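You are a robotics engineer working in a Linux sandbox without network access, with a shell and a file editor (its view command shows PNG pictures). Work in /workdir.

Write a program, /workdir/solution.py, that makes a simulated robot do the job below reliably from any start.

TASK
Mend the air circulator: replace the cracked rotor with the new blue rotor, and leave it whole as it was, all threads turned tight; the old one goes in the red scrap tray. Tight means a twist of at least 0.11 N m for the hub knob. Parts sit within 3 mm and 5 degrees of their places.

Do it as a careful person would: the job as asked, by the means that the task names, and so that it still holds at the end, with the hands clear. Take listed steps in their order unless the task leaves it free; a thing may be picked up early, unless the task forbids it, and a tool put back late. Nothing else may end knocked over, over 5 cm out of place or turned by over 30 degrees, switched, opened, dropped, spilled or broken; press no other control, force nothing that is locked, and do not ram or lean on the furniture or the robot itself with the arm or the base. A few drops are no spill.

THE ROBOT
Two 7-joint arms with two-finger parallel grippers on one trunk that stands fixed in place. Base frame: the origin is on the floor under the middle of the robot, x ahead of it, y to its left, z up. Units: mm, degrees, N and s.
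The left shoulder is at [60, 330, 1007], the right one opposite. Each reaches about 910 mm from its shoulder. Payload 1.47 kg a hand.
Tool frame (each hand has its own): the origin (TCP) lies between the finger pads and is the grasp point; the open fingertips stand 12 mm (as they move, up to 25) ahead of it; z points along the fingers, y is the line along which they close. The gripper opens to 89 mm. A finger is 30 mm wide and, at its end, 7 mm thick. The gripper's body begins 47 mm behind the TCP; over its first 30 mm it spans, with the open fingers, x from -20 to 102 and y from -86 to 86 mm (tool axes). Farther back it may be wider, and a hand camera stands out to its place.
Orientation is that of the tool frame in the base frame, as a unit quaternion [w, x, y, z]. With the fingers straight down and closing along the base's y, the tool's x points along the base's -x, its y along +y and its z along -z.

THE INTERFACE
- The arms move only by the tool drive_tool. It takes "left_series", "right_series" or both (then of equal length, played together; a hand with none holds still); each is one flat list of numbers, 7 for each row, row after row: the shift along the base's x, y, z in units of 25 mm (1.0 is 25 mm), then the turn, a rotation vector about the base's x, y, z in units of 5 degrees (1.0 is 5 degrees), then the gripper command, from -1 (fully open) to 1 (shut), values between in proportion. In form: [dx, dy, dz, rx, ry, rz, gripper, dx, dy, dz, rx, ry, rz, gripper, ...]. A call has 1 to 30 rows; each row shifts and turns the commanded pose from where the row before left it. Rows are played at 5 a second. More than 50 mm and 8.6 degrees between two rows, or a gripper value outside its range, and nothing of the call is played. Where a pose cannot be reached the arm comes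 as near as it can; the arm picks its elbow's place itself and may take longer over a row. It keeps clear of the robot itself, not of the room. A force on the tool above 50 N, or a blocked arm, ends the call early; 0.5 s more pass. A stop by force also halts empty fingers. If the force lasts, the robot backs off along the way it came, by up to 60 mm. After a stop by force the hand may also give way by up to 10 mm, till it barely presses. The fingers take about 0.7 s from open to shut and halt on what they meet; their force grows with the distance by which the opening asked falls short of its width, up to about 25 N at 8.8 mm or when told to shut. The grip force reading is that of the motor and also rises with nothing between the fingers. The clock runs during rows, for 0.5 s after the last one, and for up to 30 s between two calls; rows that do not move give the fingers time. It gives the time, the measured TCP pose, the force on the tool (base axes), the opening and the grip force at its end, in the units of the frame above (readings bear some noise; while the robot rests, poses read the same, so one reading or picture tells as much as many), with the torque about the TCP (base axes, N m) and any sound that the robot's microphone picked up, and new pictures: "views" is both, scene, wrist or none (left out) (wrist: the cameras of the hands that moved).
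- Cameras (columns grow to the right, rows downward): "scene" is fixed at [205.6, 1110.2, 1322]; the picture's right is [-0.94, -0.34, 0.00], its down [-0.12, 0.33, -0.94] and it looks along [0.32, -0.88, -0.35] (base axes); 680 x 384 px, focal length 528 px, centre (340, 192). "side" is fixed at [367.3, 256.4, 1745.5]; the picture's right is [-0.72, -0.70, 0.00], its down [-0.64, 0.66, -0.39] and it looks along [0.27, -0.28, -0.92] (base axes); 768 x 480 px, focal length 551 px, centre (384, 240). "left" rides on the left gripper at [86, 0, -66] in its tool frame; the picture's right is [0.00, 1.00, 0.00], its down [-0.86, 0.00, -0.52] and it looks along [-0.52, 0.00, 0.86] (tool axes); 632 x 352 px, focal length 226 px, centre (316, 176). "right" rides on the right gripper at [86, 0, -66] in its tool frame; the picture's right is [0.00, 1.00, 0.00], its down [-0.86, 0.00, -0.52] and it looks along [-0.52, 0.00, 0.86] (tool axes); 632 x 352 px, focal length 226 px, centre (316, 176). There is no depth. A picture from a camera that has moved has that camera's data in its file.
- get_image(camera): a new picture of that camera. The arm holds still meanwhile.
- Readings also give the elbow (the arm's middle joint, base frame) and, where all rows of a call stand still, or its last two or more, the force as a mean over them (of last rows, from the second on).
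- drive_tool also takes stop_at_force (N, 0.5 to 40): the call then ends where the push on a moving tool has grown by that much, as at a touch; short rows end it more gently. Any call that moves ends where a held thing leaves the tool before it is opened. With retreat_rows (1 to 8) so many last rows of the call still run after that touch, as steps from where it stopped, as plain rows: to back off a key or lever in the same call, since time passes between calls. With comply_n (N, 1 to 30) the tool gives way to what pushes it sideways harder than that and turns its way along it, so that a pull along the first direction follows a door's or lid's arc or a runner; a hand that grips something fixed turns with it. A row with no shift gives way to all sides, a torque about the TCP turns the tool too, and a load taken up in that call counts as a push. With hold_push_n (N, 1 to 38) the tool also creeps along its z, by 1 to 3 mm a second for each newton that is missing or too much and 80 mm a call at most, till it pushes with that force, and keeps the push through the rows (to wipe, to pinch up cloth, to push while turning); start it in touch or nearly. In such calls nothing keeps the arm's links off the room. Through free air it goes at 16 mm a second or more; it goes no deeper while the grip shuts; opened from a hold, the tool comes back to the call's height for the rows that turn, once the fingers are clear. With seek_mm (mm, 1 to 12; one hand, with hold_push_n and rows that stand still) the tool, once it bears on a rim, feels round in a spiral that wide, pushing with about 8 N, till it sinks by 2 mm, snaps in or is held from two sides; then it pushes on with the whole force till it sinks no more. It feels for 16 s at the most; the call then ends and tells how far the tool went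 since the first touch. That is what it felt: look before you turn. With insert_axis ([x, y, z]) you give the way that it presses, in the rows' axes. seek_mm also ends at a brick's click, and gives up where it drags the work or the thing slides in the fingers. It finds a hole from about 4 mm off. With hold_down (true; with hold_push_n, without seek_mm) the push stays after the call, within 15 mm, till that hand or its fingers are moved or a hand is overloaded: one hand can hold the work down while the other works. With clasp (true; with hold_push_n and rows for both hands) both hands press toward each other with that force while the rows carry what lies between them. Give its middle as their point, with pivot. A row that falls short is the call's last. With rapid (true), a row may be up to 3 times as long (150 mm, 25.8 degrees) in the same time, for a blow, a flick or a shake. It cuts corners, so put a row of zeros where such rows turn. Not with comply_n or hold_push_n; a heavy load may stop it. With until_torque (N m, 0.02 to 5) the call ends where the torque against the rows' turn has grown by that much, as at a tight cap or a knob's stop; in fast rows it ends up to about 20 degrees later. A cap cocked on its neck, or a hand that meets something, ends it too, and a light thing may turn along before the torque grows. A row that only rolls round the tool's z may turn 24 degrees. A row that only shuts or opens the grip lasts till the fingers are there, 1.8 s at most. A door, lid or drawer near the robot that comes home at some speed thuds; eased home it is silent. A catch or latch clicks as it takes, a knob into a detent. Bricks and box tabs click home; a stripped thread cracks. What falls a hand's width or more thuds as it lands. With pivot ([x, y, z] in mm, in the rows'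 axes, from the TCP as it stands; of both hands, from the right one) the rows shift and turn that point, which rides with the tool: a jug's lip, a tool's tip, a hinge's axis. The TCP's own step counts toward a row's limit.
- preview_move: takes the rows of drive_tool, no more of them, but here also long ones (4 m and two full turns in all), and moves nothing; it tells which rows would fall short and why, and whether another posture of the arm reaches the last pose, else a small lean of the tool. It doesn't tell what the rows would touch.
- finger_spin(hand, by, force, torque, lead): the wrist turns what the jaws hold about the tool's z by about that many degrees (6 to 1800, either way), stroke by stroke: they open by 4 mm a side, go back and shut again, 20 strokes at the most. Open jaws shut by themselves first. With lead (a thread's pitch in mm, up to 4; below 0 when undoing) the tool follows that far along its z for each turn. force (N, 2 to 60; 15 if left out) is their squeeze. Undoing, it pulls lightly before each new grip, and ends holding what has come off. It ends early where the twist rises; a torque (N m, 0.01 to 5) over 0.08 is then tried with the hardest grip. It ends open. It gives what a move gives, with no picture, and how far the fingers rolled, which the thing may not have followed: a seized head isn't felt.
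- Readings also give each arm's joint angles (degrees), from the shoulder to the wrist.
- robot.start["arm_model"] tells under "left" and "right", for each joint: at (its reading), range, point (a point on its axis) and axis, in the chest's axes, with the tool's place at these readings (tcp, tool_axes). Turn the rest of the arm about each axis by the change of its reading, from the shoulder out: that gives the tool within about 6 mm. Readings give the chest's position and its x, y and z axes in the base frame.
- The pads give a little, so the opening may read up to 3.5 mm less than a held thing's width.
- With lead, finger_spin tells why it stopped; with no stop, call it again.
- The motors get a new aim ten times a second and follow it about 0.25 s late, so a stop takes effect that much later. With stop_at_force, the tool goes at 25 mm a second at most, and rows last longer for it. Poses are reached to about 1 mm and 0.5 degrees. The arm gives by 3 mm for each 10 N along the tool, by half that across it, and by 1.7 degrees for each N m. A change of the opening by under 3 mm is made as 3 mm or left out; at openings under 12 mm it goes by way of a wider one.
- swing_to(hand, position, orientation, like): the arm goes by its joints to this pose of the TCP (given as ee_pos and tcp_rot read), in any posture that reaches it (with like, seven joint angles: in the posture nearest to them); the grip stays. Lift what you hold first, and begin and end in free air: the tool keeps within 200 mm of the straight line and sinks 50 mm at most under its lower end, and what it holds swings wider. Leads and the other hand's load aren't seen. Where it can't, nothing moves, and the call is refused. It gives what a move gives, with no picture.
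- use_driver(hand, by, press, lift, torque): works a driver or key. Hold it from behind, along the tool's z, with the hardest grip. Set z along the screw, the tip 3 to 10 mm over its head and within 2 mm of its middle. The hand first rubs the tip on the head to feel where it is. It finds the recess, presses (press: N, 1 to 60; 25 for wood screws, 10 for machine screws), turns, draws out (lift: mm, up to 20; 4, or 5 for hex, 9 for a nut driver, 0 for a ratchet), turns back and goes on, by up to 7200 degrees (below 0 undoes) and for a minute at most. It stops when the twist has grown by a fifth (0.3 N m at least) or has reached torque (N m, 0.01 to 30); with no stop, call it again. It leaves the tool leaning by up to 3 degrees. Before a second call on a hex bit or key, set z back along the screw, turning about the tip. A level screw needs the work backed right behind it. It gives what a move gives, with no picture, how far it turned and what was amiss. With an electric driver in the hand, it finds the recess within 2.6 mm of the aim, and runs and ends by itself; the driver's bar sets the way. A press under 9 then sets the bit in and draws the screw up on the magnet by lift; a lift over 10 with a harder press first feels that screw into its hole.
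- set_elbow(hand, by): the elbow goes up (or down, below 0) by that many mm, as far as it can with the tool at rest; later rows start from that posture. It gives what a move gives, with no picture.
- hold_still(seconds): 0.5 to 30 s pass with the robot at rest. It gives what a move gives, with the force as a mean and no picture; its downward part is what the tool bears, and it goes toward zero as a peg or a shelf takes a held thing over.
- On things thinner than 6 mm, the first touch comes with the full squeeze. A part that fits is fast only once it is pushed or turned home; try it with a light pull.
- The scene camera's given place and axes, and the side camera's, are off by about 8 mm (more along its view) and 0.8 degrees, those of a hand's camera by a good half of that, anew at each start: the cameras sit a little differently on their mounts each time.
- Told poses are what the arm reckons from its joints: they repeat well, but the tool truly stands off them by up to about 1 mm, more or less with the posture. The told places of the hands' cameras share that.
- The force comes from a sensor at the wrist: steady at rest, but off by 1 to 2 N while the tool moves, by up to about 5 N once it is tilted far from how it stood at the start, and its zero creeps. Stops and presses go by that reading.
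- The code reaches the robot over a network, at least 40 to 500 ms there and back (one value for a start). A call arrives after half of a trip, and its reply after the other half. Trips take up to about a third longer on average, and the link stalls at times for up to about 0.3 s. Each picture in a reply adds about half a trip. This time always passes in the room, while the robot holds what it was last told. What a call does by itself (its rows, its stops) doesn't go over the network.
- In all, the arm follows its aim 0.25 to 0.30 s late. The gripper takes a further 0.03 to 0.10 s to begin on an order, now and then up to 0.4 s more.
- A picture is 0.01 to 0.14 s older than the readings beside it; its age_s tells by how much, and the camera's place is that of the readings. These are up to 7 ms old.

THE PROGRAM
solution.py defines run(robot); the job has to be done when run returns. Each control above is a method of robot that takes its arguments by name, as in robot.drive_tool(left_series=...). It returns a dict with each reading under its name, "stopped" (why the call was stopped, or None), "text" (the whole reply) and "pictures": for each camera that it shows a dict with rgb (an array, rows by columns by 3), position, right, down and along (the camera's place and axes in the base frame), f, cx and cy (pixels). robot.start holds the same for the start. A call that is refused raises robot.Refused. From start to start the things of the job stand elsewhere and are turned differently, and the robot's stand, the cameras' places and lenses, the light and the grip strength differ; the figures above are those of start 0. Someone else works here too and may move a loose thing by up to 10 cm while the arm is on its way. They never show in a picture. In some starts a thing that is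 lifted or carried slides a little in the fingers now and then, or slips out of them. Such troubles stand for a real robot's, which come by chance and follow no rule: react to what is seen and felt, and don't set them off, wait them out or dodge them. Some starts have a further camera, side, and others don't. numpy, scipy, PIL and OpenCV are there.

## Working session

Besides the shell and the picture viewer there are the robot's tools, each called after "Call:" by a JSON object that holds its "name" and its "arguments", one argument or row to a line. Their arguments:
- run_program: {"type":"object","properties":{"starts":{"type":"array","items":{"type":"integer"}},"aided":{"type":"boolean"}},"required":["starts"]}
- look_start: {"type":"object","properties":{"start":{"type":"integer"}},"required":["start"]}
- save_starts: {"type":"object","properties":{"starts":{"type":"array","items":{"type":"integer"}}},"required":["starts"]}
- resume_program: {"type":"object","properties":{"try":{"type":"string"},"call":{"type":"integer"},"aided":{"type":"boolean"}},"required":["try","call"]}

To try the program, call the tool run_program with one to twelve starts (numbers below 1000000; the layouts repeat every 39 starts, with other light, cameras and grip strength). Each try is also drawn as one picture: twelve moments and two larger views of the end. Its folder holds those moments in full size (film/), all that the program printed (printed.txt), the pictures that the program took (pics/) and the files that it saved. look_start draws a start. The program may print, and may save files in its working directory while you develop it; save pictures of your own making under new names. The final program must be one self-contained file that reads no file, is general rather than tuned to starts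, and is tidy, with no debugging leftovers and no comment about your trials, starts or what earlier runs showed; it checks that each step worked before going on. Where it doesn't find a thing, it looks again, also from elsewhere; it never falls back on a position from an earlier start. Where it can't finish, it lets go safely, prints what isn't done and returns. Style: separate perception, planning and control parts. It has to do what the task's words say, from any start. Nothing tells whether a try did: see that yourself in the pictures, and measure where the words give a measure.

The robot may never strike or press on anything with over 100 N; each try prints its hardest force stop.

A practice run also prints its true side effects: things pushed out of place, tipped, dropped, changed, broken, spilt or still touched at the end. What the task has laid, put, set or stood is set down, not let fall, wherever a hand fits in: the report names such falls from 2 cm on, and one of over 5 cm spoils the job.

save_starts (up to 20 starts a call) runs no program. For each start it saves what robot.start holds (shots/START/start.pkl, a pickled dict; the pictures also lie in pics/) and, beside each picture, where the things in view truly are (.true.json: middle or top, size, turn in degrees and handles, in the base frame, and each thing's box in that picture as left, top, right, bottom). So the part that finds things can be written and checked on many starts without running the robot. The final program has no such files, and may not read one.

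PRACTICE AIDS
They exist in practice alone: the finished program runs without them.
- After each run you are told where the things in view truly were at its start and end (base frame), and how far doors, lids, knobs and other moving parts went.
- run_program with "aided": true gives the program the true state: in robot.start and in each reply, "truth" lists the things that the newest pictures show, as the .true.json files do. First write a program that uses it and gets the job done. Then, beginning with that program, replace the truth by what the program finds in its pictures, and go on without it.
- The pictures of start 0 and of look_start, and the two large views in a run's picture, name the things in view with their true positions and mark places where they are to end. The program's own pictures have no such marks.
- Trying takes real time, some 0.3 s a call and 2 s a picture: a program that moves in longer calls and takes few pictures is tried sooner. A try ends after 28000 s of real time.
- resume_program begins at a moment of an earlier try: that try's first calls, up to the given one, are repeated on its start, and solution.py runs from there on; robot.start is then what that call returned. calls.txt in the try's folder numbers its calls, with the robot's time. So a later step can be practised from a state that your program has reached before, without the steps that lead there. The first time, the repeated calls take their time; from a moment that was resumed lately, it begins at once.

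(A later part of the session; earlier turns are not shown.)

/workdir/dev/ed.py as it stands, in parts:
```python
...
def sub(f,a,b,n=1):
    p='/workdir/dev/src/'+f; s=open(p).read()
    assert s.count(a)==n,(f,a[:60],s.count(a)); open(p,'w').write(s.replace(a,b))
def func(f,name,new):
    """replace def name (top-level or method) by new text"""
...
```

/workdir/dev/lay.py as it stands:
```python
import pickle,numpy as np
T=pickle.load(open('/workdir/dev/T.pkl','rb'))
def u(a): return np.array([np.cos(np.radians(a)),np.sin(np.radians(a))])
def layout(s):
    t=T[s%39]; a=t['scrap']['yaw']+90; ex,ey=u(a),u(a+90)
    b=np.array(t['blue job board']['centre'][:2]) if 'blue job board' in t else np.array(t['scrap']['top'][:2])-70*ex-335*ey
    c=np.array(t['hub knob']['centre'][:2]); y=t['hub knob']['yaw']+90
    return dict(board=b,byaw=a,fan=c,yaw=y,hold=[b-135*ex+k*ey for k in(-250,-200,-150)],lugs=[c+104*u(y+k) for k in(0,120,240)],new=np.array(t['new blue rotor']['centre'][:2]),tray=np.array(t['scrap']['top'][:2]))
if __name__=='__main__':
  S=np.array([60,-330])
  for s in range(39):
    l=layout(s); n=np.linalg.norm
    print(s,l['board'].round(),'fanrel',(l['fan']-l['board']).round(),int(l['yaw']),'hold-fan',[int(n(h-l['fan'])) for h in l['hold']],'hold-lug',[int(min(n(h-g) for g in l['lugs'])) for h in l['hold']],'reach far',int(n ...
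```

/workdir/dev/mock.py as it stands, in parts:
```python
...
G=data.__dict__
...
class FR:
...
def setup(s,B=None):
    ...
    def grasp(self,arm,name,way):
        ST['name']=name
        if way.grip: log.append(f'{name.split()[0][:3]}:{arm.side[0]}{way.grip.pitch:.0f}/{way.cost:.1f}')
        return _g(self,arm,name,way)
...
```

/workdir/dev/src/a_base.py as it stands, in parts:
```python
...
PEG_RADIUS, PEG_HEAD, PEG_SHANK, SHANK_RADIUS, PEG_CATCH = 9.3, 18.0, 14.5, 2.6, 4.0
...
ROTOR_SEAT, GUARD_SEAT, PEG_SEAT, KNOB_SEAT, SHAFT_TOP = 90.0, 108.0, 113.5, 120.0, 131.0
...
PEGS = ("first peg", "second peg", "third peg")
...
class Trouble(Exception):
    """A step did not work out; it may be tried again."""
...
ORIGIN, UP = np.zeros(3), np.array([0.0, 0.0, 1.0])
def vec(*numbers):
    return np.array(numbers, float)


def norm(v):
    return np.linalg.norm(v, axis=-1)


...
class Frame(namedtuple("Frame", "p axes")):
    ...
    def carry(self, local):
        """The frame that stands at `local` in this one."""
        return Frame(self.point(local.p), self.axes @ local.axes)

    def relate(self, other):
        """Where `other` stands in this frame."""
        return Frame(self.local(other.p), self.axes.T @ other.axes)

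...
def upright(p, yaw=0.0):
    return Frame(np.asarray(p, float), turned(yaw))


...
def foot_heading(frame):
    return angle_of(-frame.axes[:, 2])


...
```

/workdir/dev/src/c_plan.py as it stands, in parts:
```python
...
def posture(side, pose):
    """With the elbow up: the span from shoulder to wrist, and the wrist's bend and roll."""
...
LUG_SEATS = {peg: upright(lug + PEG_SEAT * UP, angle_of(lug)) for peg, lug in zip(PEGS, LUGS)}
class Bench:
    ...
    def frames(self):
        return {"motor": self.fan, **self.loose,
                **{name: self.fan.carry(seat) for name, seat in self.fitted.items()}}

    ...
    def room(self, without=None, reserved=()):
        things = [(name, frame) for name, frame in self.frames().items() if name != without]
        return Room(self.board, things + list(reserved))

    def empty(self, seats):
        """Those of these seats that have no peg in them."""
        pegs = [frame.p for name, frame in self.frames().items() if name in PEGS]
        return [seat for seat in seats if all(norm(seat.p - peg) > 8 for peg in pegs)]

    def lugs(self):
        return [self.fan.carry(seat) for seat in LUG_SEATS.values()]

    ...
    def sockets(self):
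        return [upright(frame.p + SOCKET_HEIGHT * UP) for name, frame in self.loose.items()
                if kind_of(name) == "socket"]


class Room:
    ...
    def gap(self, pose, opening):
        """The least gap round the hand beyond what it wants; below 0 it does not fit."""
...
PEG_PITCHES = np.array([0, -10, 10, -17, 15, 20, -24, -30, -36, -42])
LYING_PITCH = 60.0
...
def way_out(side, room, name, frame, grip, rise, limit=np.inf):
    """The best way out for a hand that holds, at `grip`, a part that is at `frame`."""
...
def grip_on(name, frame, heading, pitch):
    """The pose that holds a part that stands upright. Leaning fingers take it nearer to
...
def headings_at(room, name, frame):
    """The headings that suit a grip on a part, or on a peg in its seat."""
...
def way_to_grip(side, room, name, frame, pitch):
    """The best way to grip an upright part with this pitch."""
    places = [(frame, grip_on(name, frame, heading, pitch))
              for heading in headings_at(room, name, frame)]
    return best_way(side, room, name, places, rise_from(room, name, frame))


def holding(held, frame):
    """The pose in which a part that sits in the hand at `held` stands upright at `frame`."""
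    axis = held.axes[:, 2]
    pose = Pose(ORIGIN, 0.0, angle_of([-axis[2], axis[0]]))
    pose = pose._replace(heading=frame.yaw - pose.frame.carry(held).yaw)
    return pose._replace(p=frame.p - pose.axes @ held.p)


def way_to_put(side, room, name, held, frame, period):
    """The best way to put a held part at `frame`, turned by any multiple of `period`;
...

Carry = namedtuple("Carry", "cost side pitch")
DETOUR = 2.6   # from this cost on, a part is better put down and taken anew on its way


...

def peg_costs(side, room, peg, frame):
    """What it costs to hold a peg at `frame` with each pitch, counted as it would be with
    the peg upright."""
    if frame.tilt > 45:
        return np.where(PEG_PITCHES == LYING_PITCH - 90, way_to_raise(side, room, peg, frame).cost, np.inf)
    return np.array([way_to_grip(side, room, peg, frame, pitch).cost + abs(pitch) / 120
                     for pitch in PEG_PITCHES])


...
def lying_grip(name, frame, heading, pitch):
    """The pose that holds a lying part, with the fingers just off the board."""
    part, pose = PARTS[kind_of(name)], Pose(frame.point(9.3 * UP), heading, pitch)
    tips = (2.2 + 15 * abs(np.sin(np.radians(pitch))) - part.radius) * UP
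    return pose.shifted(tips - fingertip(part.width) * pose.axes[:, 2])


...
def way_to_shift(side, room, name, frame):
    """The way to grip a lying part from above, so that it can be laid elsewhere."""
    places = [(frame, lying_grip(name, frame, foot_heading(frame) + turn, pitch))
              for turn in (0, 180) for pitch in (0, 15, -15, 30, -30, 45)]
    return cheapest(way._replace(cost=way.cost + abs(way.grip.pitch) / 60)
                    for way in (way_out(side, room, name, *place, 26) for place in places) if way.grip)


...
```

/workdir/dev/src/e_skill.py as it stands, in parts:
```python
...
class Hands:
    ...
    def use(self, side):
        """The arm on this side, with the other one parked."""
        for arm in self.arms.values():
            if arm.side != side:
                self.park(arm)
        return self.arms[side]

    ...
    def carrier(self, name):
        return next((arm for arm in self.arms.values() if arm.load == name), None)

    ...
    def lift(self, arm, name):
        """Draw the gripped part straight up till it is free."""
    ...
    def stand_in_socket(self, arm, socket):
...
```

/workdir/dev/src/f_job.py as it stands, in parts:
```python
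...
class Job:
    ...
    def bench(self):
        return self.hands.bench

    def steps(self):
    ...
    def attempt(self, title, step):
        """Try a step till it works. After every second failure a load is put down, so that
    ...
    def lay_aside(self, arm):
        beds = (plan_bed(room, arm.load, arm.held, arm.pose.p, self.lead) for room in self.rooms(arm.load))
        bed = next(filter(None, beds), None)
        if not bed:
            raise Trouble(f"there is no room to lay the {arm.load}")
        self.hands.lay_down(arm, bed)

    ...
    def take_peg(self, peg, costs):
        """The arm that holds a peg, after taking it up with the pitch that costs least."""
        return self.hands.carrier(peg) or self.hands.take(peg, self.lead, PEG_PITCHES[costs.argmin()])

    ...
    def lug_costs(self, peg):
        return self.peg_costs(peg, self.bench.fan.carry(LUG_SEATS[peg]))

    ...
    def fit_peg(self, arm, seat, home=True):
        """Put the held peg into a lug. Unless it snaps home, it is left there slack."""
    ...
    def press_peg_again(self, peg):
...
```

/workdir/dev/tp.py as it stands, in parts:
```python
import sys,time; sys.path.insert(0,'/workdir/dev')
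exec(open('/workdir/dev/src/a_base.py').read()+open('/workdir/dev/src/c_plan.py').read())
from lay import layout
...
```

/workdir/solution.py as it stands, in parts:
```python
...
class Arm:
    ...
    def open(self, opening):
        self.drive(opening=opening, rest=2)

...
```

```bash
cd /workdir; cat dev/src/f_job.py; cat dev/dbg.py; cat dev/build.sh
```

```text
# ======================================================================================
# The job
# ======================================================================================

TRIES = 8
TIGHT = 0.24     # N m for the hub knob: about twice the least that counts as tight
PEG_PUSH = 20.0  # N that snap a peg home


def raised(seat, by):
    return seat._replace(p=seat.p + by * UP)


class Job:
    """The steps of the repair. Each goes on from wherever a trouble has left things."""

    def __init__(self, robot):
        self.hands = Hands(robot)
        self.lead = None   # the side of the arm that works at the circulator
        self.kept = {}     # the spots that are kept free for old rotor and guard

    @property
    def bench(self):
        return self.hands.bench

    def steps(self):
        return [("find the things", self.find_things),
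                ("take out the pegs", self.take_out_pegs),
                ("take off the guard", self.take_off_guard),
                ("unscrew the knob", self.unscrew_knob),
                ("take off the old rotor", self.take_off_rotor),
                ("fit the new rotor", self.fit_rotor),
                ("screw the knob tight", self.screw_knob),
                ("fit the guard", self.fit_guard),
                ("press the pegs home", self.fit_pegs),
                ("put the old rotor in the scrap tray", self.scrap_rotor)]

    def attempt(self, title, step):
        """Try a step till it works. After every second failure a load is put down, so that
        it is taken and seen afresh."""
        for failures in range(TRIES):
            try:
                if failures and self.lead:
                    self.hands.recover()
                    if failures % 2 == 0:
                        self.stow_loads()
                for name in sorted(self.bench.astray) if self.lead else ():
                    self.hands.search(name)
                step()
                return True
            except Trouble as trouble:
                print(f"{title}: {trouble}")
        return False

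    def finish(self):
        """Put down what the hands still hold, and take them clear of the work."""
        for step in (self.hands.recover, self.stow_loads, self.park) if self.lead else ():
            for _ in range(3):
                try:
                    step()
                    break
                except Trouble as trouble:
                    print(f"clear the hands: {trouble}")

    def park(self):
        for arm in self.hands.arms.values():
            self.hands.park(arm)

    # ---------------------------------------------------------------- where parts wait

    def find_things(self):
        self.lead = self.hands.survey()

    def keep_spots(self):
        """Keep room for the large parts before the small ones are put down."""
        bench = self.bench
        if self.way_to_tray().cost > 0.7:
            self.kept["old rotor"] = plan_spot(bench.room(), "old rotor", bench.fan, SHOULDERS)
        self.kept["guard"] = self.spot_for("guard", [[self.lead]])

    def rooms(self, name):
        """The room for a part that is to wait: first with the kept spots left free."""
        kept = [(other, spot) for other, spot in self.kept.items()
                if spot and other != name and other in self.bench.fitted]
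        return [self.bench.room(name, kept[first:]) for first in range(len(kept) + 1)]

    def spot_for(self, name, choices, movers=None):
        """A spot to which one of the `movers` can bring a part, and from which all the arms
        of one of the `choices` can take it; or None."""
        arm = self.hands.carrier(name)
        frame = arm.frame.carry(arm.held) if arm else self.bench.frames()[name]
        free = self.bench.room(name)

        def getting_there(spot):
            if arm:
                return way_to_put(arm.side, free, name, arm.held, spot, 360 if name == "guard" else None).cost
            return plan_carry(free, name, frame, spot, movers).cost if movers else 0.0

        spots = (plan_spot(room, name, self.bench.on_board(frame), sides, pitches_for(name), getting_there)
                 for sides in choices for room in self.rooms(name))
        return next(filter(None, spots), None)

    def set_aside(self, name, choices, movers):
        spot = self.spot_for(name, choices, movers)
        if not spot:
            raise Trouble(f"there is no room for the {name}")
        self.hands.set_down(self.take_for(name, spot, movers), spot)

    def lay_aside(self, arm):
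        beds = (plan_bed(room, arm.load, arm.held, arm.pose.p, self.lead) for room in self.rooms(arm.load))
        bed = next(filter(None, beds), None)
        if not bed:
            raise Trouble(f"there is no room to lay the {arm.load}")
        self.hands.lay_down(arm, bed)

    def stow_loads(self):
        for arm in self.hands.arms.values():
            if arm.load in PEGS:
                self.lay_aside(arm)
            elif arm.load:
                self.set_aside(arm.load, [[arm.side]], [arm.side])

    def take_for(self, name, target, sides, pitches=PITCHES):
        """The arm that holds a part, after taking it up so that it can go to `target`."""
        arm = self.hands.carrier(name)
        if arm:
            return arm
        carry = plan_carry(self.bench.room(name), name, self.bench.frames()[name], target, sides, pitches)
        if not carry.side:
            raise Trouble(f"no arm can bring the {name} to its place")
        return self.hands.take(name, carry.side, carry.pitch)

    def fetch(self, name, target, sides):
        """Like take_for; a part that these arms cannot get is handed over on the board."""
        pitches = pitches_for(name)
        if not self.hands.carrier(name):
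            carry = plan_carry(self.bench.room(name), name, self.bench.frames()[name], target, sides, pitches)
            if carry.cost > DETOUR:
                takers = [min(sides, key=lambda side: norm(target.p - SHOULDERS[side]))]
                self.set_aside(name, [takers], SHOULDERS)
        return self.take_for(name, target, sides, pitches)

    def way_to_tray(self):
        """How the old rotor goes from where it is into the tray, with nothing over it."""
        frames = self.bench.frames()
        room = Room(self.bench.board, [(name, frame) for name, frame in frames.items()
                                       if name != "old rotor" and name not in self.bench.fitted])
        return plan_carry(room, "old rotor", frames["old rotor"], self.bench.tray_floor(), SHOULDERS)

    # ---------------------------------------------------------------- taking apart

    def peg_costs(self, peg, frame=None):
        """The peg costs for a peg at `frame`; or else where it is now, in a hand too."""
        arm = None if frame else self.hands.carrier(peg)
        if arm:
            return np.where(abs(PEG_PITCHES - holding(arm.held, upright(ORIGIN)).pitch) < 4, 0.0, np.inf)
        return peg_costs(self.lead, self.bench.room(peg), peg, frame or self.bench.frames()[peg])

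    def take_peg(self, peg, costs):
        """The arm that holds a peg, after taking it up with the pitch that costs least."""
        return self.hands.carrier(peg) or self.hands.take(peg, self.lead, PEG_PITCHES[costs.argmin()])

    def take_out_pegs(self):
        """Each to the socket that suits it; where none does, flat onto the board."""
        bench, hands = self.bench, self.hands
        if not self.kept:
            self.keep_spots()
        while pegs := [peg for peg in PEGS if peg not in bench.loose]:
            pegs = [peg for peg in pegs if hands.carrier(peg)] or pegs
            sockets = bench.empty(bench.sockets())
            sources = [self.peg_costs(peg) for peg in pegs]
            targets = [self.peg_costs(pegs[0], socket) for socket in sockets]
            pairs = match_pegs(sources, targets)
            if pairs:
                source, target = pairs[0]
                arm = self.take_peg(pegs[source], sources[source] + targets[target])
                hands.stand_in_socket(arm, sockets[target])
            else:
                self.lay_aside(self.take_peg(pegs[0], sources[0] + abs(PEG_PITCHES + 30) / 30))

    def take_off_guard(self):
        if "guard" not in self.bench.loose:
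            self.set_aside("guard", [[self.lead]], [self.lead])

    def grip_knob(self):
        arm, bench = self.hands.use(self.lead), self.bench
        self.hands.grasp(arm, "knob", way_to_grip(arm.side, bench.room("knob"), "knob", bench.frames()["knob"], 0))
        return arm

    def spin_knob(self, arm, by, ending, **options):
        """Turn the knob till the spinning ends in this way. Tells whether it did."""
        for _ in range(4):
            before = arm.frame.p[2]
            ended = ending in arm.spin(by, **options)
            height = self.bench.fitted["knob"].p[2] + arm.frame.p[2] - before
            self.bench.fitted["knob"] = upright(np.clip(height, KNOB_SEAT, SHAFT_TOP) * UP)
            if ended:
                return True
        return False

    def spin_off_knob(self, arm):
        if not self.spin_knob(arm, -1800, "come off"):
            raise Trouble("the knob does not come off its thread")
        arm.way = arm.way.shifted(arm.pose.p - arm.way.grip.p)
        self.hands.lift(arm, "knob")

    def unscrew_knob(self):
        if "knob" in self.bench.fitted:
            self.spin_off_knob(self.grip_knob())
        if "knob" not in self.bench.loose:
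            self.set_aside("knob", [[self.lead]], [self.lead])

    def take_off_rotor(self):
        """Straight into the tray where an arm can do that well, else onto the board."""
        name = "old rotor"
        if name in self.bench.loose:
            return
        arm, floor = self.hands.carrier(name), self.bench.tray_floor()
        cost = (way_to_put(arm.side, self.bench.room(), name, arm.held, floor, None).cost if arm
                else self.way_to_tray().cost)
        if cost < 0.7 or cost < np.inf and (arm or not self.spot_for(name, [SHOULDERS], [self.lead])):
            self.hands.set_down(self.take_for(name, floor, SHOULDERS), floor)
        else:
            self.set_aside(name, [SHOULDERS, [self.lead]], [self.lead])

    # ---------------------------------------------------------------- putting together

    def fit_rotor(self):
        bench, hands, name = self.bench, self.hands, "new rotor"
        if name in bench.fitted:
            return
        seat = SEATS["rotor"]
        arm = self.fetch(name, bench.fan.carry(seat), [self.lead])
        pose = hands.line_up(arm, seat, 90)
        if hands.insert(arm, pose, SHAFT_TOP - ROTOR_SEAT) > 8:
            raise Trouble("the rotor does not go down the shaft")
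        hands.let_go(arm, name, upright(seat.p, bench.fan.relate(pose.frame.carry(arm.held)).yaw), fitted=True)
        hands.see(arm.look(), name)

    def screw_knob(self):
        bench, hands = self.bench, self.hands
        if "knob" in bench.fitted:
            arm = self.grip_knob()
        else:
            start = raised(SEATS["knob"], THREAD_LENGTH)
            arm = self.fetch("knob", bench.fan.carry(start), [self.lead])
            if hands.insert(arm, hands.line_up(arm, start, None), SHAFT_TOP - start.p[2]) > 2:
                raise Trouble("the knob does not go onto the shaft")
            arm.load, bench.fitted["knob"] = None, start
        tight = self.spin_knob(arm, 1800, "rose to the torque", torque=TIGHT)
        if not tight or bench.fitted["knob"].p[2] > KNOB_SEAT + 2.5:
            self.spin_off_knob(arm)
            raise Trouble("the knob does not run down its thread")
        bench.fitted["knob"] = SEATS["knob"]
        arm.open(PARTS["knob"].opening)

    def fit_guard(self):
        bench, hands, seat = self.bench, self.hands, SEATS["guard"]
        if "guard" in bench.fitted:
            return
        if not hands.carrier("guard"):
            hands.see(next(hands.lookouts(bench.fan.carry(seat).p, 200)), "motor")
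        arm = self.fetch("guard", bench.fan.carry(seat), [self.lead])
        if hands.insert(arm, hands.line_up(arm, seat, 360), 4.6) > 2:
            raise Trouble("the guard does not sit down on the motor")
        hands.let_go(arm, "guard", seat, fitted=True)
        hands.see(arm.look(), "guard")

    def fit_pegs(self):
        """Each into the lug that it came from."""
        bench, hands = self.bench, self.hands
        while pegs := [peg for peg in PEGS if peg not in bench.fitted or peg in bench.slack]:
            peg = next(itertools.chain(filter(hands.carrier, pegs), bench.slack), None) or min(pegs, key=self.turn_of)
            seat = LUG_SEATS[peg]
            if peg in bench.slack and norm(bench.fitted[peg].p - seat.p) < 2 * PEG_CATCH:
                self.press_peg_again(peg)
                continue
            source, target = self.peg_costs(peg), self.lug_costs(peg)
            if (source + target).min() < DETOUR or not self.change_grip(peg, source, target):
                self.fit_peg(self.take_peg(peg, source + target), seat)

    def turn_of(self, peg):
        """The lower, the sooner a peg goes back: a detour needs the other lugs empty."""
        source = self.peg_costs(peg)
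        cost = (source + self.lug_costs(peg)).min()
        return -1 if self.bench.loose[peg].tilt > 45 or cost >= DETOUR > source.min() else cost

    def lug_costs(self, peg):
        return self.peg_costs(peg, self.bench.fan.carry(LUG_SEATS[peg]))

    def change_grip(self, peg, source, target):
        """Put a peg down where it can be taken with a grip that suits its lug better. Tells
        whether there was such a place."""
        bench, hands = self.bench, self.hands
        if source.min() == np.inf and not hands.carrier(peg):   # it lies the wrong way round
            arm = hands.use(self.lead)
            hands.grasp(arm, peg, way_to_shift(arm.side, bench.room(peg), peg, bench.frames()[peg]))
            hands.lift(arm, peg)
        arm = hands.carrier(peg)
        if arm and abs(holding(arm.held, upright(ORIGIN)).pitch) > 46:
            self.lay_aside(arm)
            return True
        sockets = bench.empty(bench.sockets())
        stations = sockets + bench.empty(bench.lugs())
        grips = [self.peg_costs(peg, station) for station in stations]
        costs = [(source + grip).min() + (grip + target).min() for grip in grips]
        if min(costs, default=np.inf) >= (source + target).min():
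            return False
        best = int(np.argmin(costs))
        arm = self.take_peg(peg, source + grips[best])
        if best < len(sockets):
            hands.stand_in_socket(arm, stations[best])
        else:
            self.fit_peg(arm, bench.fan.relate(stations[best]), home=False)
        return True

    def fit_peg(self, arm, seat, home=True):
        """Put the held peg into a lug. Unless it snaps home, it is left there slack."""
        peg, hands = arm.load, self.hands
        pose = hands.line_up(arm, seat, None)
        arm.heard = ""
        short = hands.insert(arm, pose, PEG_SHANK - 1, PEG_PUSH if home else 0)
        snapped = "snap" in arm.heard
        if not snapped:
            if short > PEG_CATCH + 4:
                raise Trouble(f"the {peg} does not go into the lug")
            self.bench.slack.add(peg)
        hands.let_go(arm, peg, seat if snapped else raised(seat, PEG_CATCH), fitted=True)

    def press_peg_again(self, peg):
        bench, hands = self.bench, self.hands
        arm, frame = hands.use(self.lead), bench.frames()[peg]
        pitch = PEG_PITCHES[self.peg_costs(peg).argmin()]
        hands.grasp(arm, peg, way_to_grip(arm.side, bench.room(peg), peg, frame, pitch))
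        start, arm.heard = arm.pose, ""
        arm.press_home(PEG_PUSH)
        if "snap" not in arm.heard and not arm.drive([start.raised(4)], pace=1.0, stop_at_force=3):
            arm.way = arm.way.shifted(arm.pose.p - arm.way.grip.p)
            hands.lift(arm, peg)
            raise Trouble(f"the {peg} does not snap home")
        bench.slack.remove(peg)
        hands.let_go(arm, peg, LUG_SEATS[peg], fitted=True)

    def scrap_rotor(self):
        name, floor = "old rotor", self.bench.tray_floor()
        if self.hands.carrier(name) or abs(self.bench.loose[name].p[2] - floor.p[2]) > 0.5:
            self.hands.set_down(self.fetch(name, floor, SHOULDERS), floor)


def run(robot):
    job = Job(robot)
    steps = job.steps()
    while steps and job.attempt(*steps[0]):
        steps.pop(0)
    job.finish()
    print("Not done: " + "; ".join(title for title, _ in steps) if steps else "The circulator is mended.")


# ---- development logging
import pickle as _pk, sys as _sys, traceback as _tb
_LOG=open('log.txt','w',buffering=1); _SN=[]; _TR={}; _ST={'t':0,'job':None}
def _log(*a): print(f"{_ST['t']:6.1f}",*a,file=_LOG)
def _r(v,n=1): return np.round(np.array(v,float),n).tolist()
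def _caller(k=2,n=3):
    f=_sys._getframe(k); o=[]
    while f and len(o)<n:
        if not f.f_code.co_name.startswith(('_','<')): o.append(f.f_code.co_name)
        f=f.f_back
    return '<'.join(o)
def _look(self):
    r=self.robot.get_image(camera=self.side); p=r['pictures'][self.side]; v=View(p,self.camera,self.frame,self.width); v.index=len(_SN)
    d=dict(p); d.update(name=f'{len(_SN)} {_caller()}',tool=tuple(self.frame),width=self.width,truth=r.get('truth',[]),side=self.side,mount=self.camera.mount.copy(),cast=self.camera.cast.copy(),fits=[],t=_ST['t'],load=self.load); _SN.append(d); v.rec=d
    _log('LOOK',d['name']); return v
Arm.look=_look
_NAMES={'guard':('wire guard',None),'motor':('circulator motor',None),'peg':('guard peg',2.5),'knob':('hub knob',11),'new rotor':('new blue rotor',15),'old rotor':('cracked rotor',15)}
_fit=fit
def fit(view,pieces,guess,*a,**k):
    f=_fit(view,pieces,guess,*a,**k)
    key=next((n for n,p in PIECES.items() if pieces[0] is p[0]),'fan'); c=_caller(2,2)
    view.rec['fits'].append((key,[tuple(p) for p in pieces],tuple(f.frame),tuple(guess),f.share,f.count,c))
    if 'find_' in c and f.share<.3 or key=='socket' and 'find_' in c: return f
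    e=''
    tn,h=_NAMES.get(key,(None,None)); fr=f.frame
    if key in('fan','motor'): tn='circulator motor'; mid=fr.point((14,0,65))
    elif key=='guard': mid=fr.point((14,0,28))
    elif tn: mid=fr.point((0,0,h))
    ts=[t for t in view.rec['truth'] if t['name']==tn]
    if ts:
        t=min(ts,key=lambda t:norm(t['centre']-mid)); per={'peg':0,'knob':0,'new rotor':90,'old rotor':90}.get(key,120)
        e=f"err {_r(mid-t['centre'])}"+(f" yaw {wrap(fr.yaw-t['yaw']-90,0,per):.1f}" if per else '')+f" tilt {fr.tilt:.1f}/{t['tilt']}"
    _log('   fit',key,c,f'{f.share:.2f}/{f.count}','moved',_r(f.frame.p-guess.p),round(norm(rotation_vector(f.frame.axes@guess.axes.T)),1),e); return f
_call=Arm.call
def _call2(self,name,**k):
    s=_call(self,name,**k); r=self.reply; _ST['t']=r['time']
    extra=[x[:110] for x in r['text'].split('\n') if not x.startswith(('left_','right_','time','chest','left joints','right joints'))]
    o={n:v for n,v in k.items() if not n.endswith('series') and n not in('hand','like','orientation','position','insert_axis')}
    po=Pose.nearest(self.frame)
    _log(self.side[0],_caller(2,4),o or '',_r(po.p),_r(po[1:],0),'F',_r(self.reading('contact_force'),0),'w',self.width,[x.replace("the force on the tool changed by as much as was asked","TOUCH").split('; the comm')[0] for x in extra] or '')
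    return s
Arm.call=_call2
_att=Job.attempt
def _attempt(self,title,step):
    _log('=====',title); _ST['job']=self
    def st():
        try: step()
        except Trouble as t: _log('!!!!!',t); raise
    return _att(self,title,st)
Job.attempt=_attempt
_cal=calibrate
def calibrate(camera,*a):
    fr,sh=_cal(camera,*a); _log('CAL',_r(camera.mount,2),[_r(f.p) for f in fr],_r(sh,2)); return fr,sh
_run=run
def run(robot):
    try: _run(robot)
    except Exception: print(_tb.format_exc()[-900:])
    finally: _pk.dump(_SN,open('snaps.pkl','wb'))
cd /workdir; cat dev/src/[a-z]_*.py "$@" > solution.py
```

```bash
cd /workdir; cat dev/mock.py; cat dev/ed.py; cat dev/sh.py; cat dev/tp2.py | head -40
```

```text
# kinematic stand-in for the robot, to try the planner on every layout
from data import *
import data,builtins
from tp2 import bench
G=data.__dict__
class V:
    def __init__(s,tool): s.tool=tool
    def cover(s,p): pass
G['fit']=lambda view,pieces,guess,*a,**k: Fit(guess,1,100)
ST={}
class FR:
    class Refused(Exception): pass
    start=None
def setup(s,B=None):
    log=[]; 
    def init(self,robot,side):
        self.side=side; self.camera=Camera(); self.camera.calibrated=True; self.load=self.held=self.way=None; self.opening=self._w=OPEN; self.aim=PARKING[side].frame; self.pose=unwound(side,PARKING[side]); self.heard=''
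    Arm.__init__=init; Arm.frame=property(lambda s:s.aim); Arm.width=property(lambda s:s._w); Arm.look=lambda s:V(s.frame)
    def drive(self,poses=(),opening=None,rest=0,pace=35.,**o):
        if opening is not None:
            self.opening=opening; self._w=opening if opening else PARTS[kind_of(ST['name'])].width
        f=sys._getframe(1); c=f.f_code.co_name
        if c=='lower' and f.f_back.f_code.co_name!='lift': poses=[poses[-1].raised(8)]
        if c=='insert': poses=[poses[-1].raised(4)]
        if o.get('hold_push_n',0)>10: self.heard='snap'
        for p in poses:
            p=unwound(self.side,p)
            room=J.bench.room()
            for sh in np.linspace(0,1,6)[1:] if norm(p.p-self.pose.p)>60 else [1]:
                q=self.pose.toward(p,sh); e=strain(self.side,q)
                if e==np.inf: log.append(f'!reach[{self.side[0]} {f.f_back.f_code.co_name} {q.p.round()} {q.heading:.0f} {q.pitch:.0f} {np.round(posture(self.side,q))}]'); break
                if c=='move' and f.f_back.f_code.co_name=='travel' and room.gap(q,self._w)<-1: log.append(f'!gap[{f.f_back.f_back.f_code.co_name} {room.gap(q,self._w):.0f}]'); break
            self.pose=p; self.aim=p.frame
        return c in('lower','insert')
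    Arm.drive=drive
    def spin(s,by,**o): s.pose=s.pose.raised(-8*np.sign(by)); s.aim=s.pose.frame; return 'come off rose to the torque'
    Arm.spin=spin
    def grasp(self,arm,name,way):
        ST['name']=name
        if way.grip: log.append(f'{name.split()[0][:3]}:{arm.side[0]}{way.grip.pitch:.0f}/{way.cost:.1f}')
        return _g(self,arm,name,way)
    Hands.grasp=grasp
    def arrive(self,arm,way):
        if way.grip: log.append('>'+{'stand_in_socket':'S','lay_down':'BED','line_up':'F'}.get(sys._getframe(1).f_code.co_name,str(J.bench.board.local(way.grip.p)[:2].round().astype(int)).replace('[ ','[').replace('  ',' ').replace(' ',','))+f'{way.cost:.1f}')
        return _a(self,arm,way)
    Hands.arrive=arrive
    def search(self,name): self.bench.astray.remove(name)
    Hands.search=search
    def survey(self): self.bench=B or bench(s); return 'right'
    Hands.survey=survey
    J=Job(FR); return J,log
_g,_a=Hands.grasp,Hands.arrive
def go(s,B=None,hook=None):
    t=time.time(); J,log=setup(s,B); G['print']=lambda *a:log.append('!!'+a[0]); G['TRIES']=2; ok=True
    for title,step in J.steps():
        if hook: hook(J,title)
        if not J.attempt(title,step): ok=False; break
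    return ok,f'{s} '+' '.join(log)+f' {time.time()-t:.0f}s'
if __name__=='__main__':
    from multiprocessing import Pool
    for ok,t in Pool(2).imap(go,eval(sys.argv[1])):
        if len(sys.argv)<3 or not ok or '!' in t or 'BED' in t: builtins.print(t)
import re
def sub(f,a,b,n=1):
    p='/workdir/dev/src/'+f; s=open(p).read()
    assert s.count(a)==n,(f,a[:60],s.count(a)); open(p,'w').write(s.replace(a,b))
def func(f,name,new):
    """replace def name (top-level or method) by new text"""
    p='/workdir/dev/src/'+f; L=open(p).read().split('\n')
    i=[k for k,l in enumerate(L) if re.match(rf'\s*def {name}\(',l)]; assert len(i)==1,(name,i); i=i[0]
    ind=len(L[i])-len(L[i].lstrip()); j=i+1
    while j<len(L) and (not L[j].strip() or len(L[j])-len(L[j].lstrip())>ind): j+=1
    while not L[j-1].strip(): j-=1
    new=new.strip('\n').split('\n') if new.strip() else []
    if not new:
        while j<len(L) and not L[j].strip(): j+=1
    open(p,'w').write('\n'.join(L[:i]+new+L[j:]))
# usage: sh.py run idx,idx.. [scale] [full] : draws logged views with their fits
from data import *
def getviews(run):
    S=pickle.load(open(f'/workdir/runs/{run}/snaps.pkl','rb')); V=[]
    for d in S:
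        c=Camera(); c.mount=d['mount']; c.cast=d['cast']; V.append(View(d,c,Frame(*d['tool']),d['width']))
    return S,V
if __name__=='__main__':
    ims=[]
    for spec in sys.argv[1].split('+'):
        run,idx=spec.split(':'); S,V=getviews(run)
        for i in eval('['+idx+']'):
            d,v=S[i],V[i]
            items=[([Piece(*p) for p in f[1]],Frame(*f[2])) for f in d['fits'] if f[0]!='board' and not('find_' in f[6] and f[4]<.3)]
            if len(sys.argv)>2 and sys.argv[2]=='full': ims.append(draw(v,items,1,(316,176),c=(316,176),tag=f'{run[-4:]} {i}'))
            else: ims.append(draw(v,items,int(sys.argv[2]) if len(sys.argv)>2 else 3,(80,60),c=(316,215),tag=f'{run[-4:]} {i}'))
    sheet(ims,int(sys.argv[3]) if len(sys.argv)>3 else 3)
from data import *
from lay import layout
def bench(s):
    l=layout(s); z=742.; B=Bench(upright(vec(*l['board'],z),l['byaw']),upright(vec(*l['fan'],z),l['yaw']))
    B.loose={'new rotor':upright(vec(*l['new'],z)),'tray':upright(vec(*l['tray'],z),l['byaw']),**{f'{i} socket':upright(vec(*h,z)) for i,h in enumerate(l['hold'])}}
    return B
if __name__=='__main__':
  for s in eval(sys.argv[1]):
    B=bench(s); t0=time.time(); loc=lambda f:None if f is None else B.board.local(f.p)[:2].round().astype(int).tolist(); c=lambda k:f'{k.cost:.1f}{(k.side or "-")[0]}{k.pitch}'
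    for n,k in zip(PEGS,B.sockets()): B.remove(n); B.loose[n]=k
    tray=B.loose['tray'].carry(upright(4*UP)); seat=B.frames()['old rotor']; g0=B.frames()['guard']
    room=B.room('guard'); B2=bench(s); B2.fitted={}
    direct=plan_carry(B2.room(),'old rotor',seat,tray,['left'])
    h=plan_spot(room,'old rotor',B.fan,['left','right'])
    g=plan_spot(B.room('guard',[('rotor',h)] if h else []),'guard',B.fan,['right']); g2=plan_spot(room,'guard',B.fan,['right'])
    out=f'{s} direct {c(direct)} hand {loc(h)} guard {loc(g)} {loc(g2)}'
    g=g or g2
    if g:
        out+=' '+c(plan_carry(room,'guard',g0,g,['right'])); B.remove('guard'); B.loose['guard']=g; k=plan_spot(B.room('knob',[('rotor',h)] if h else []),'knob',B.fan,['right']); out+=f' knob {loc(k)}'
        B.fitted={}; out+=' new '+c(plan_carry(B.room('new rotor'),'new rotor',B.loose['new rotor'],seat,['right','left']))
    B=bench(s); bed=plan_bed(B.room(None,[('guard',g)]),'first peg',B.fan.p,'right'); out+=f' bed {loc(bed)} {bed and round(foot_heading(bed))}'
    print(out,round(time.time()-t0,1))
```

```bash
cd /workdir/dev; export OMP_NUM_THREADS=1 OPENBLAS_NUM_THREADS=1; head -20 data.py; python mock.py '[24,7,13]'
```

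```text
import pickle,glob,sys,time
sys.path.insert(0,'/workdir/dev')
exec(''.join(open(f).read() for f in sorted(glob.glob('/workdir/dev/src/[a-z]_*.py'))))
np.set_printoptions(precision=2,suppress=True,linewidth=170)
S22=[46,47,54,57,61,67,75,79,95,98,118,130]
def load(run): return {d['name']:d for d in pickle.load(open(f'/workdir/runs/{run}/snaps.pkl','rb'))}
def truth(L):
    t={x['name']:x for d in L.values() for x in d['truth']}; sc=t['scrap']; a=sc['yaw']+90
    f=lambda n: upright(vec(*t[n]['centre'][:2],742),t[n]['yaw']+90)
    return dict(fan=f('cracked rotor'),new=f('new blue rotor'),board=upright(vec(*sc['top'][:2],742)-70*bearing(a)-335*bearing(a+90),a),tray=vec(*sc['top'][:2],742))
def views(L):
    cams={'left':Camera(),'right':Camera()}
    return cams,{n:View(d,cams[d['side']],Frame(*d['tool']),d['width']) for n,d in L.items()}
def draw(v,items,S=4,half=(120,80),c=None,tag=''):
    c=v.project(items[0][1].point(items[0][0][0].points.mean(0))) if c is None else c
    x0=int(np.clip(c[0]-half[0],0,632-2*half[0])); y0=int(np.clip(c[1]-half[1],0,352-2*half[1]))
    im=cv2.resize(v.rgb[y0:y0+2*half[1],x0:x0+2*half[0],::-1].astype(np.uint8),None,fx=S,fy=S,interpolation=cv2.INTER_CUBIC)
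    px=lambda q:(int((q[0]-x0+.5)*S),int((q[1]-y0+.5)*S))
    for pieces,fr in items:
        for p in pieces:
24 thi:r-17/0.2 >S0.2 sec:r0/0.1 >S0.2 fir:r-10/0.1 >BED0.4 gua:r0/0.0 >[,14,-335]0.0 kno:r0/0.0 >[-115,,48]0.0 old:l8/0.1 >[72,335]0.0 new:r14/0.2 >F0.1 kno:r0/0.0 >F0.0 gua:r0/0.0 >F0.0 fir:r60/0.2 !!press the pegs home: the right hand cannot get the first peg to its place !!press the pegs home: the right hand cannot get the first peg to its place 16s
7 sec:r-42/0.0 >S0.6 fir:r-42/0.0 >S0.4 thi:r-17/0.3 >BED0.8 gua:r0/0.0 >[71,76]0.0 kno:r0/0.0 >[115,-79]0.1 old:l0/0.0 >[73,334]0.2 new:r0/0.4 >F0.0 kno:r0/0.1 >F0.0 gua:r0/0.0 >F0.0 thi:r60/0.6 >F0.0 thi:r-10/0.0 >F0.3 fir:r-42/0.4 >F0.0 sec:r-42/0.6 >F0.0 17s
13 thi:r-42/0.1 >S0.4 sec:r-42/0.1 >S0.3 fir:r0/0.2 >BED0.6 gua:r0/0.1 >[,71,-365]0.1 kno:r0/0.0 >[46,-63]0.1 old:r0/0.0 >[-69,,0]0.0 new:r8/0.0 >F0.1 kno:r0/0.1 >F0.0 gua:r0/0.1 >F0.1 fir:r60/0.4 >F0.1 fir:r0/0.1 >F0.2 sec:r-42/0.3 >F0.1 thi:r-42/0.4 >F0.1 old:l0/0.0 >[71,334]0.1 17s
```

```bash
cd /workdir/dev; export OMP_NUM_THREADS=1 OPENBLAS_NUM_THREADS=1; cat > t15.py <<'E'
from mock import *
import mock
J,log=setup(24); G['print']=lambda *a:log.append('!!'+a[0]); G['TRIES']=1
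for title,step in J.steps():
    if not J.attempt(title,step): break
b=J.bench; arm=J.hands.arms['right']; peg='first peg'
P=builtins.print
P(arm.held, holding(arm.held,upright(ORIGIN)))
P(J.lug_costs(peg)); fr=b.fan.carry(LUG_SEATS[peg]); P(fr.p,fr.yaw)
P(grip_on(peg,fr,0,-30).p-fr.p)
for h in headings_at(b.room(),peg,fr):
    g=grip_on(peg,fr,h,-30); y=h-holding(arm.held,upright(fr.p)).heading; g2=holding(arm.held,upright(fr.p,y))
    P(h,g.p-fr.p,g2.p-fr.p,posture('right',g),b.room().gap(g,31),b.room().gap(g2,31),way_out('right',b.room(),peg,fr,g,20.5).cost,way_out('right',b.room(),peg,fr,g2,20.5).cost)
E
python t15.py
```

```text
Frame(p=array([-0.45, -0.  , 36.  ]), axes=array([[ 0.87, -0.  , -0.5 ],
       [ 0.  , -1.  ,  0.  ],
       [-0.5 , -0.  , -0.87]])) Pose(p=array([18.39, -0.  , 30.95]), heading=5.726696986411891e-17, pitch=-30.000000000000004)
[0.05 0.21 0.14 0.45 0.2  0.25  inf  inf  inf  inf]
[ 668.95 -176.03  855.5 ] -38.0
[ 9.    0.   29.25]
-38.0 [ 7.09 -5.54 29.25] [ 14.49 -11.32  30.95] Posture(stretch=np.float64(656.9019558468957), bend=np.float64(109.22642784829534), roll=46.27396669619455) 4.091926037235177 8.573953401557779 inf inf
-44.0 [ 6.47 -6.25 29.25] [ 13.23 -12.77  30.95] Posture(stretch=np.float64(645.9005462624738), bend=np.float64(102.5300404220057), roll=49.556973845806034) 4.118737899995772 8.58625178318858 inf inf
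-32.0 [ 7.63 -4.77 29.25] [15.6  -9.74 30.95] Posture(stretch=np.float64(667.2100817837294), bend=np.float64(111.04902357075987), roll=41.13930769608768) 4.118737899995722 8.586251783188532 inf inf
142.0 [-7.09  5.54 29.25] [-14.49  11.32  30.95] Posture(stretch=np.float64(496.786840568603), bend=np.float64(42.37009180794258), roll=-92.99222015038387) -8.0 -8.0 inf inf
136.0 [-6.47  6.25 29.25] [-13.23  12.77  30.95] Posture(stretch=np.float64(508.3775806127979), bend=np.float64(47.046471061762695), roll=-88.2411121672814) -8.0 -8.0 inf inf
148.0 [-7.63  4.77 29.25] [-15.6    9.74  30.95] Posture(stretch=np.float64(485.9873341472372), bend=np.float64(37.72856812787643), roll=-98.18248259179931) -8.0 -8.0 inf inf
```

```bash
cd /workdir/dev; export OMP_NUM_THREADS=1 OPENBLAS_NUM_THREADS=1; cat > e.py <<'E'
from ed import *
func('c_plan.py','peg_costs','''
def peg_costs(side, room, peg, frame):
    """What it costs to hold an upright peg at `frame`, for each of the pitches."""
    return np.array([way_to_grip(side, room, peg, frame, pitch).cost + abs(pitch) / 120
                     for pitch in PEG_PITCHES])
''')
func('c_plan.py','way_to_raise','''
def raising_grip(name, frame):
    """The grip on a lying part from behind, with which the hand can stand it up."""
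    return lying_grip(name, frame, foot_heading(frame), LYING_PITCH)


def way_to_raise(side, room, name, frame):
    return way_out(side, room, name, frame, raising_grip(name, frame), 26)
''')
func('f_job.py','peg_costs','''
    def take_costs(self, peg):
        """What it costs to take a peg, for each grip there is to choose from. A peg that
        lies, or is in the hand already, leaves no choice."""
        if self.hands.carrier(peg):
            return vec(0)
        room, frame = self.bench.room(peg), self.bench.frames()[peg]
        if frame.tilt > 45:
            return vec(way_to_raise(self.lead, room, peg, frame).cost)
        return peg_costs(self.lead, room, peg, frame)

    def put_costs(self, peg, seat):
        """What it costs to put a peg into a seat, for the same grips."""
        room, arm, frame = self.bench.room(peg), self.hands.carrier(peg), self.bench.frames().get(peg)
        if not arm and frame.tilt < 45:
            return peg_costs(self.lead, room, peg, seat)
        held = arm.held if arm else raising_grip(peg, frame).frame.relate(frame)
        return vec(way_to_put(self.lead, room, peg, held, seat, None).cost)
''')
sub('f_job.py','sources = [self.peg_costs(peg) for peg in pegs]','sources = [self.take_costs(peg) for peg in pegs]')
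sub('f_job.py','targets = [self.peg_costs(pegs[0], socket)','targets = [self.put_costs(pegs[0], socket)')
sub('f_job.py','source, target = self.peg_costs(peg), self.lug_costs(peg)','source, target = self.take_costs(peg), self.lug_costs(peg)')
sub('f_job.py','        source = self.peg_costs(peg)\n','        source = self.take_costs(peg)\n')
sub('f_job.py','return self.peg_costs(peg, self.bench.fan.carry(LUG_SEATS[peg]))','return self.put_costs(peg, self.bench.fan.carry(LUG_SEATS[peg]))')
sub('f_job.py','''        grips = [self.peg_costs(peg, station) for station in stations]
        costs = [(source + grip).min() + (grip + target).min() for grip in grips]
''','''        room = bench.room(peg)
        final = peg_costs(self.lead, room, peg, bench.fan.carry(LUG_SEATS[peg]))
        there = [source + self.put_costs(peg, station) for station in stations]
        costs = [first.min() + (peg_costs(self.lead, room, peg, station) + final).min()
                 for first, station in zip(there, stations)]
''')
sub('f_job.py','arm = self.take_peg(peg, source + grips[best])','arm = self.take_peg(peg, there[best])')
sub('f_job.py','pitch = PEG_PITCHES[self.peg_costs(peg).argmin()]','pitch = PEG_PITCHES[self.take_costs(peg).argmin()]')
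E
python e.py; python mock.py '[24,7,13,15,18,36]'
```

```text
24 thi:r-17/0.2 >S0.2 sec:r0/0.1 >S0.2 fir:r-10/0.1 >BED0.4 gua:r0/0.0 >[,14,-335]0.0 kno:r0/0.0 >[-115,,48]0.0 old:l8/0.1 >[72,335]0.0 new:r14/0.2 >F0.1 kno:r0/0.0 >F0.0 gua:r0/0.0 >F0.0 fir:r60/0.2 !!press the pegs home: the right hand cannot get the first peg to its place !!press the pegs home: the right hand cannot get the first peg to its place 14s
7 sec:r-42/0.0 >S0.6 fir:r-42/0.0 >S0.4 thi:r-17/0.3 >BED0.8 gua:r0/0.0 >[71,76]0.0 kno:r0/0.0 >[115,-79]0.1 old:l0/0.0 >[73,334]0.2 new:r0/0.4 >F0.0 kno:r0/0.1 >F0.0 gua:r0/0.0 >F0.0 thi:r60/0.6 >F0.0 thi:r-10/0.0 >F0.3 fir:r-42/0.4 >F0.0 sec:r-42/0.6 >F0.0 14s
13 thi:r-42/0.1 >S0.4 sec:r-42/0.1 >S0.3 fir:r0/0.2 >BED0.6 gua:r0/0.1 >[,71,-365]0.1 kno:r0/0.0 >[46,-63]0.1 old:r0/0.0 >[-69,,0]0.0 new:r8/0.0 >F0.1 kno:r0/0.1 >F0.0 gua:r0/0.1 >F0.1 fir:r60/0.4 >F0.1 fir:r0/0.1 >F0.2 sec:r-42/0.3 >F0.1 thi:r-42/0.4 >F0.1 old:l0/0.0 >[71,334]0.1 17s
15 sec:r-42/0.1 >S1.1 thi:r-42/0.1 >S0.5 fir:r10/0.0 >BED0.3 gua:r14/0.1 >[,56,-366]0.2 kno:r0/0.0 >[-115,-380]0.1 old:r0/0.0 >[-115,,0]0.0 new:r8/0.3 >F0.0 kno:r0/0.1 >F0.0 gua:r14/0.2 >F0.1 fir:r60/0.3 >F0.1 fir:r10/0.1 >F0.0 thi:r-42/0.5 >F0.1 sec:r-42/1.1 >F0.1 old:l14/0.1 >[69,335]0.1 19s
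18 thi:r-42/0.0 >S0.1 fir:r-17/0.0 >S0.1 sec:r-30/0.3 >BED0.4 gua:r0/0.0 >[-28,-350]0.1 kno:r0/0.0 >[115,-79]0.0 old:l0/0.0 >[69,335]0.1 new:r0/0.0 >F0.0 kno:r0/0.0 >F0.0 gua:r0/0.1 >F0.0 sec:r60/0.2 >F0.3 fir:r-17/0.1 >F0.0 thi:r-42/0.1 >F0.0 16s
36 thi:r-42/0.1 >S0.6 sec:r-30/0.1 >S0.3 fir:r0/0.1 >BED0.6 gua:r8/0.0 >[,70,-365]0.0 kno:r0/0.0 >[-92,-364]0.2 old:r0/0.0 >[-23,16]0.0 new:r8/0.0 >F0.0 kno:r0/0.2 >F0.0 gua:r8/0.0 >F0.0 fir:r60/0.4 >F0.1 fir:r0/0.1 >F0.1 sec:r-30/0.3 >F0.1 thi:r-42/0.6 >F0.1 old:l8/0.0 >[69,335]0.0 17s
```

```bash
cd /workdir/dev; export OMP_NUM_THREADS=1 OPENBLAS_NUM_THREADS=1; cat > e.py <<'E'
from ed import *
func('f_job.py','fit_pegs','''
    def fit_pegs(self):
        """Each into the lug that it came from. Detours go first: they need empty lugs."""
        bench, hands = self.bench, self.hands
        while pegs := [peg for peg in PEGS if peg not in bench.fitted or peg in bench.slack]:
            pegs = list(filter(hands.carrier, pegs)) or sorted(bench.slack) or pegs
            if pegs[0] in bench.slack and norm(bench.fitted[pegs[0]].p - LUG_SEATS[pegs[0]].p) < 2 * PEG_CATCH:
                self.press_peg_again(pegs[0])
                continue
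            route = min(map(self.route_for, pegs),
                        key=lambda route: (route.cost == np.inf, route.direct, route.cost))
            if route.cost == np.inf:
                self.lay_anew(route.peg)
            elif route.seat.p[2] < bench.fan.p[2] + PEG_SEAT / 2:
                hands.stand_in_socket(self.take_peg(route.peg, route.grips), route.seat)
            else:
                self.fit_peg(self.take_peg(route.peg, route.grips), bench.fan.relate(route.seat), route.direct)
''')
func('f_job.py','turn_of','''
    def route_for(self, peg):
        """How a peg gets to its lug: directly, or by way of a socket or another lug, where
        it is taken anew with a grip that suits its own lug better."""
        bench, room = self.bench, self.bench.room(peg)
        lug, source = bench.fan.carry(LUG_SEATS[peg]), self.take_costs(peg)
        grips = source + self.put_costs(peg, lug)
        routes = [Route(grips.min(), peg, grips, lug, True)]
        if grips.min() >= DETOUR and source.min() < np.inf:
            final = peg_costs(self.lead, room, peg, lug)
            for seat in bench.empty(bench.sockets() + bench.lugs()):
                grips = source + self.put_costs(peg, seat)
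                onward = peg_costs(self.lead, room, peg, seat) + final
                routes.append(Route(grips.min() + onward.min(), peg, grips, seat, False))
        return min(routes, key=lambda route: route.cost)
''')
func('f_job.py','lug_costs','')
func('f_job.py','change_grip','''
    def lay_anew(self, peg):
        """Lay a peg that has no route where the hand can raise it."""
        arm, frame = self.hands.carrier(peg), self.bench.frames().get(peg)
        if not arm:
            if frame.tilt < 45 or self.take_costs(peg).min() < np.inf:
                raise Trouble(f"the {peg} cannot be brought to its lug")
            arm = self.hands.use(self.lead)
            self.hands.grasp(arm, peg, way_to_shift(arm.side, self.bench.room(peg), peg, frame))
            self.hands.lift(arm, peg)
        self.lay_aside(arm)
''')
sub('f_job.py','def fit_peg(self, arm, seat, home=True):','def fit_peg(self, arm, seat, home):')
sub('c_plan.py','''Carry = namedtuple("Carry", "cost side pitch")
''','''Carry = namedtuple("Carry", "cost side pitch")
Route = namedtuple("Route", "cost peg grips seat direct")   # a peg's next move toward its lug
''')
E
python e.py; python mock.py '[24,7,13,15,18,36]'
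```

```text
24 thi:r-17/0.2 >S0.2 sec:r0/0.1 >S0.2 fir:r-10/0.1 >BED0.4 gua:r0/0.0 >[,14,-335]0.0 kno:r0/0.0 >[-115,,48]0.0 old:l8/0.1 >[72,335]0.0 new:r14/0.2 >F0.1 kno:r0/0.0 >F0.0 gua:r0/0.0 >F0.0 sec:r0/0.2 >F0.1 fir:r60/0.2 >S0.0 fir:r0/0.2 >F0.1 thi:r-17/0.2 >F0.2 22s
7 sec:r-42/0.0 >S0.6 fir:r-42/0.0 >S0.4 thi:r-17/0.3 >BED0.8 gua:r0/0.0 >[71,76]0.0 kno:r0/0.0 >[115,-79]0.1 old:l0/0.0 >[73,334]0.2 new:r0/0.4 >F0.0 kno:r0/0.1 >F0.0 gua:r0/0.0 >F0.0 thi:r60/0.6 >F0.0 thi:r-10/0.0 >F0.3 fir:r-42/0.4 >F0.0 sec:r-42/0.6 >F0.0 19s
13 thi:r-42/0.1 >S0.4 sec:r-42/0.1 >S0.3 fir:r0/0.2 >BED0.6 gua:r0/0.1 >[,71,-365]0.1 kno:r0/0.0 >[46,-63]0.1 old:r0/0.0 >[-69,,0]0.0 new:r8/0.0 >F0.1 kno:r0/0.1 >F0.0 gua:r0/0.1 >F0.1 fir:r60/0.4 >F0.1 fir:r0/0.1 >F0.2 sec:r-42/0.3 >F0.1 thi:r-42/0.4 >F0.1 old:l0/0.0 >[71,334]0.1 19s
15 sec:r-42/0.1 >S1.1 thi:r-42/0.1 >S0.5 fir:r10/0.0 >BED0.3 gua:r14/0.1 >[,56,-366]0.2 kno:r0/0.0 >[-115,-380]0.1 old:r0/0.0 >[-115,,0]0.0 new:r8/0.3 >F0.0 kno:r0/0.1 >F0.0 gua:r14/0.2 >F0.1 fir:r60/0.3 >F0.1 fir:r10/0.1 >F0.0 thi:r-42/0.5 >F0.1 sec:r-42/1.1 >F0.1 old:l14/0.1 >[69,335]0.1 22s
18 thi:r-42/0.0 >S0.1 fir:r-17/0.0 >S0.1 sec:r-30/0.3 >BED0.4 gua:r0/0.0 >[-28,-350]0.1 kno:r0/0.0 >[115,-79]0.0 old:l0/0.0 >[69,335]0.1 new:r0/0.0 >F0.0 kno:r0/0.0 >F0.0 gua:r0/0.1 >F0.0 fir:r-17/0.1 >F0.0 sec:r60/0.2 >F0.3 thi:r-42/0.1 >F0.0 17s
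36 thi:r-42/0.1 >S0.6 sec:r-30/0.1 >S0.3 fir:r0/0.1 >BED0.6 gua:r8/0.0 >[,70,-365]0.0 kno:r0/0.0 >[-92,-364]0.2 old:r0/0.0 >[-23,16]0.0 new:r8/0.0 >F0.0 kno:r0/0.2 >F0.0 gua:r8/0.0 >F0.0 fir:r60/0.4 >F0.1 fir:r0/0.1 >F0.1 sec:r-30/0.3 >F0.1 thi:r-42/0.6 >F0.1 old:l8/0.0 >[69,335]0.0 20s
```

```bash
cd /workdir; sh dev/build.sh dev/dbg.py; python -c "import ast;ast.parse(open('solution.py').read())"
```

```text
(no output)
```

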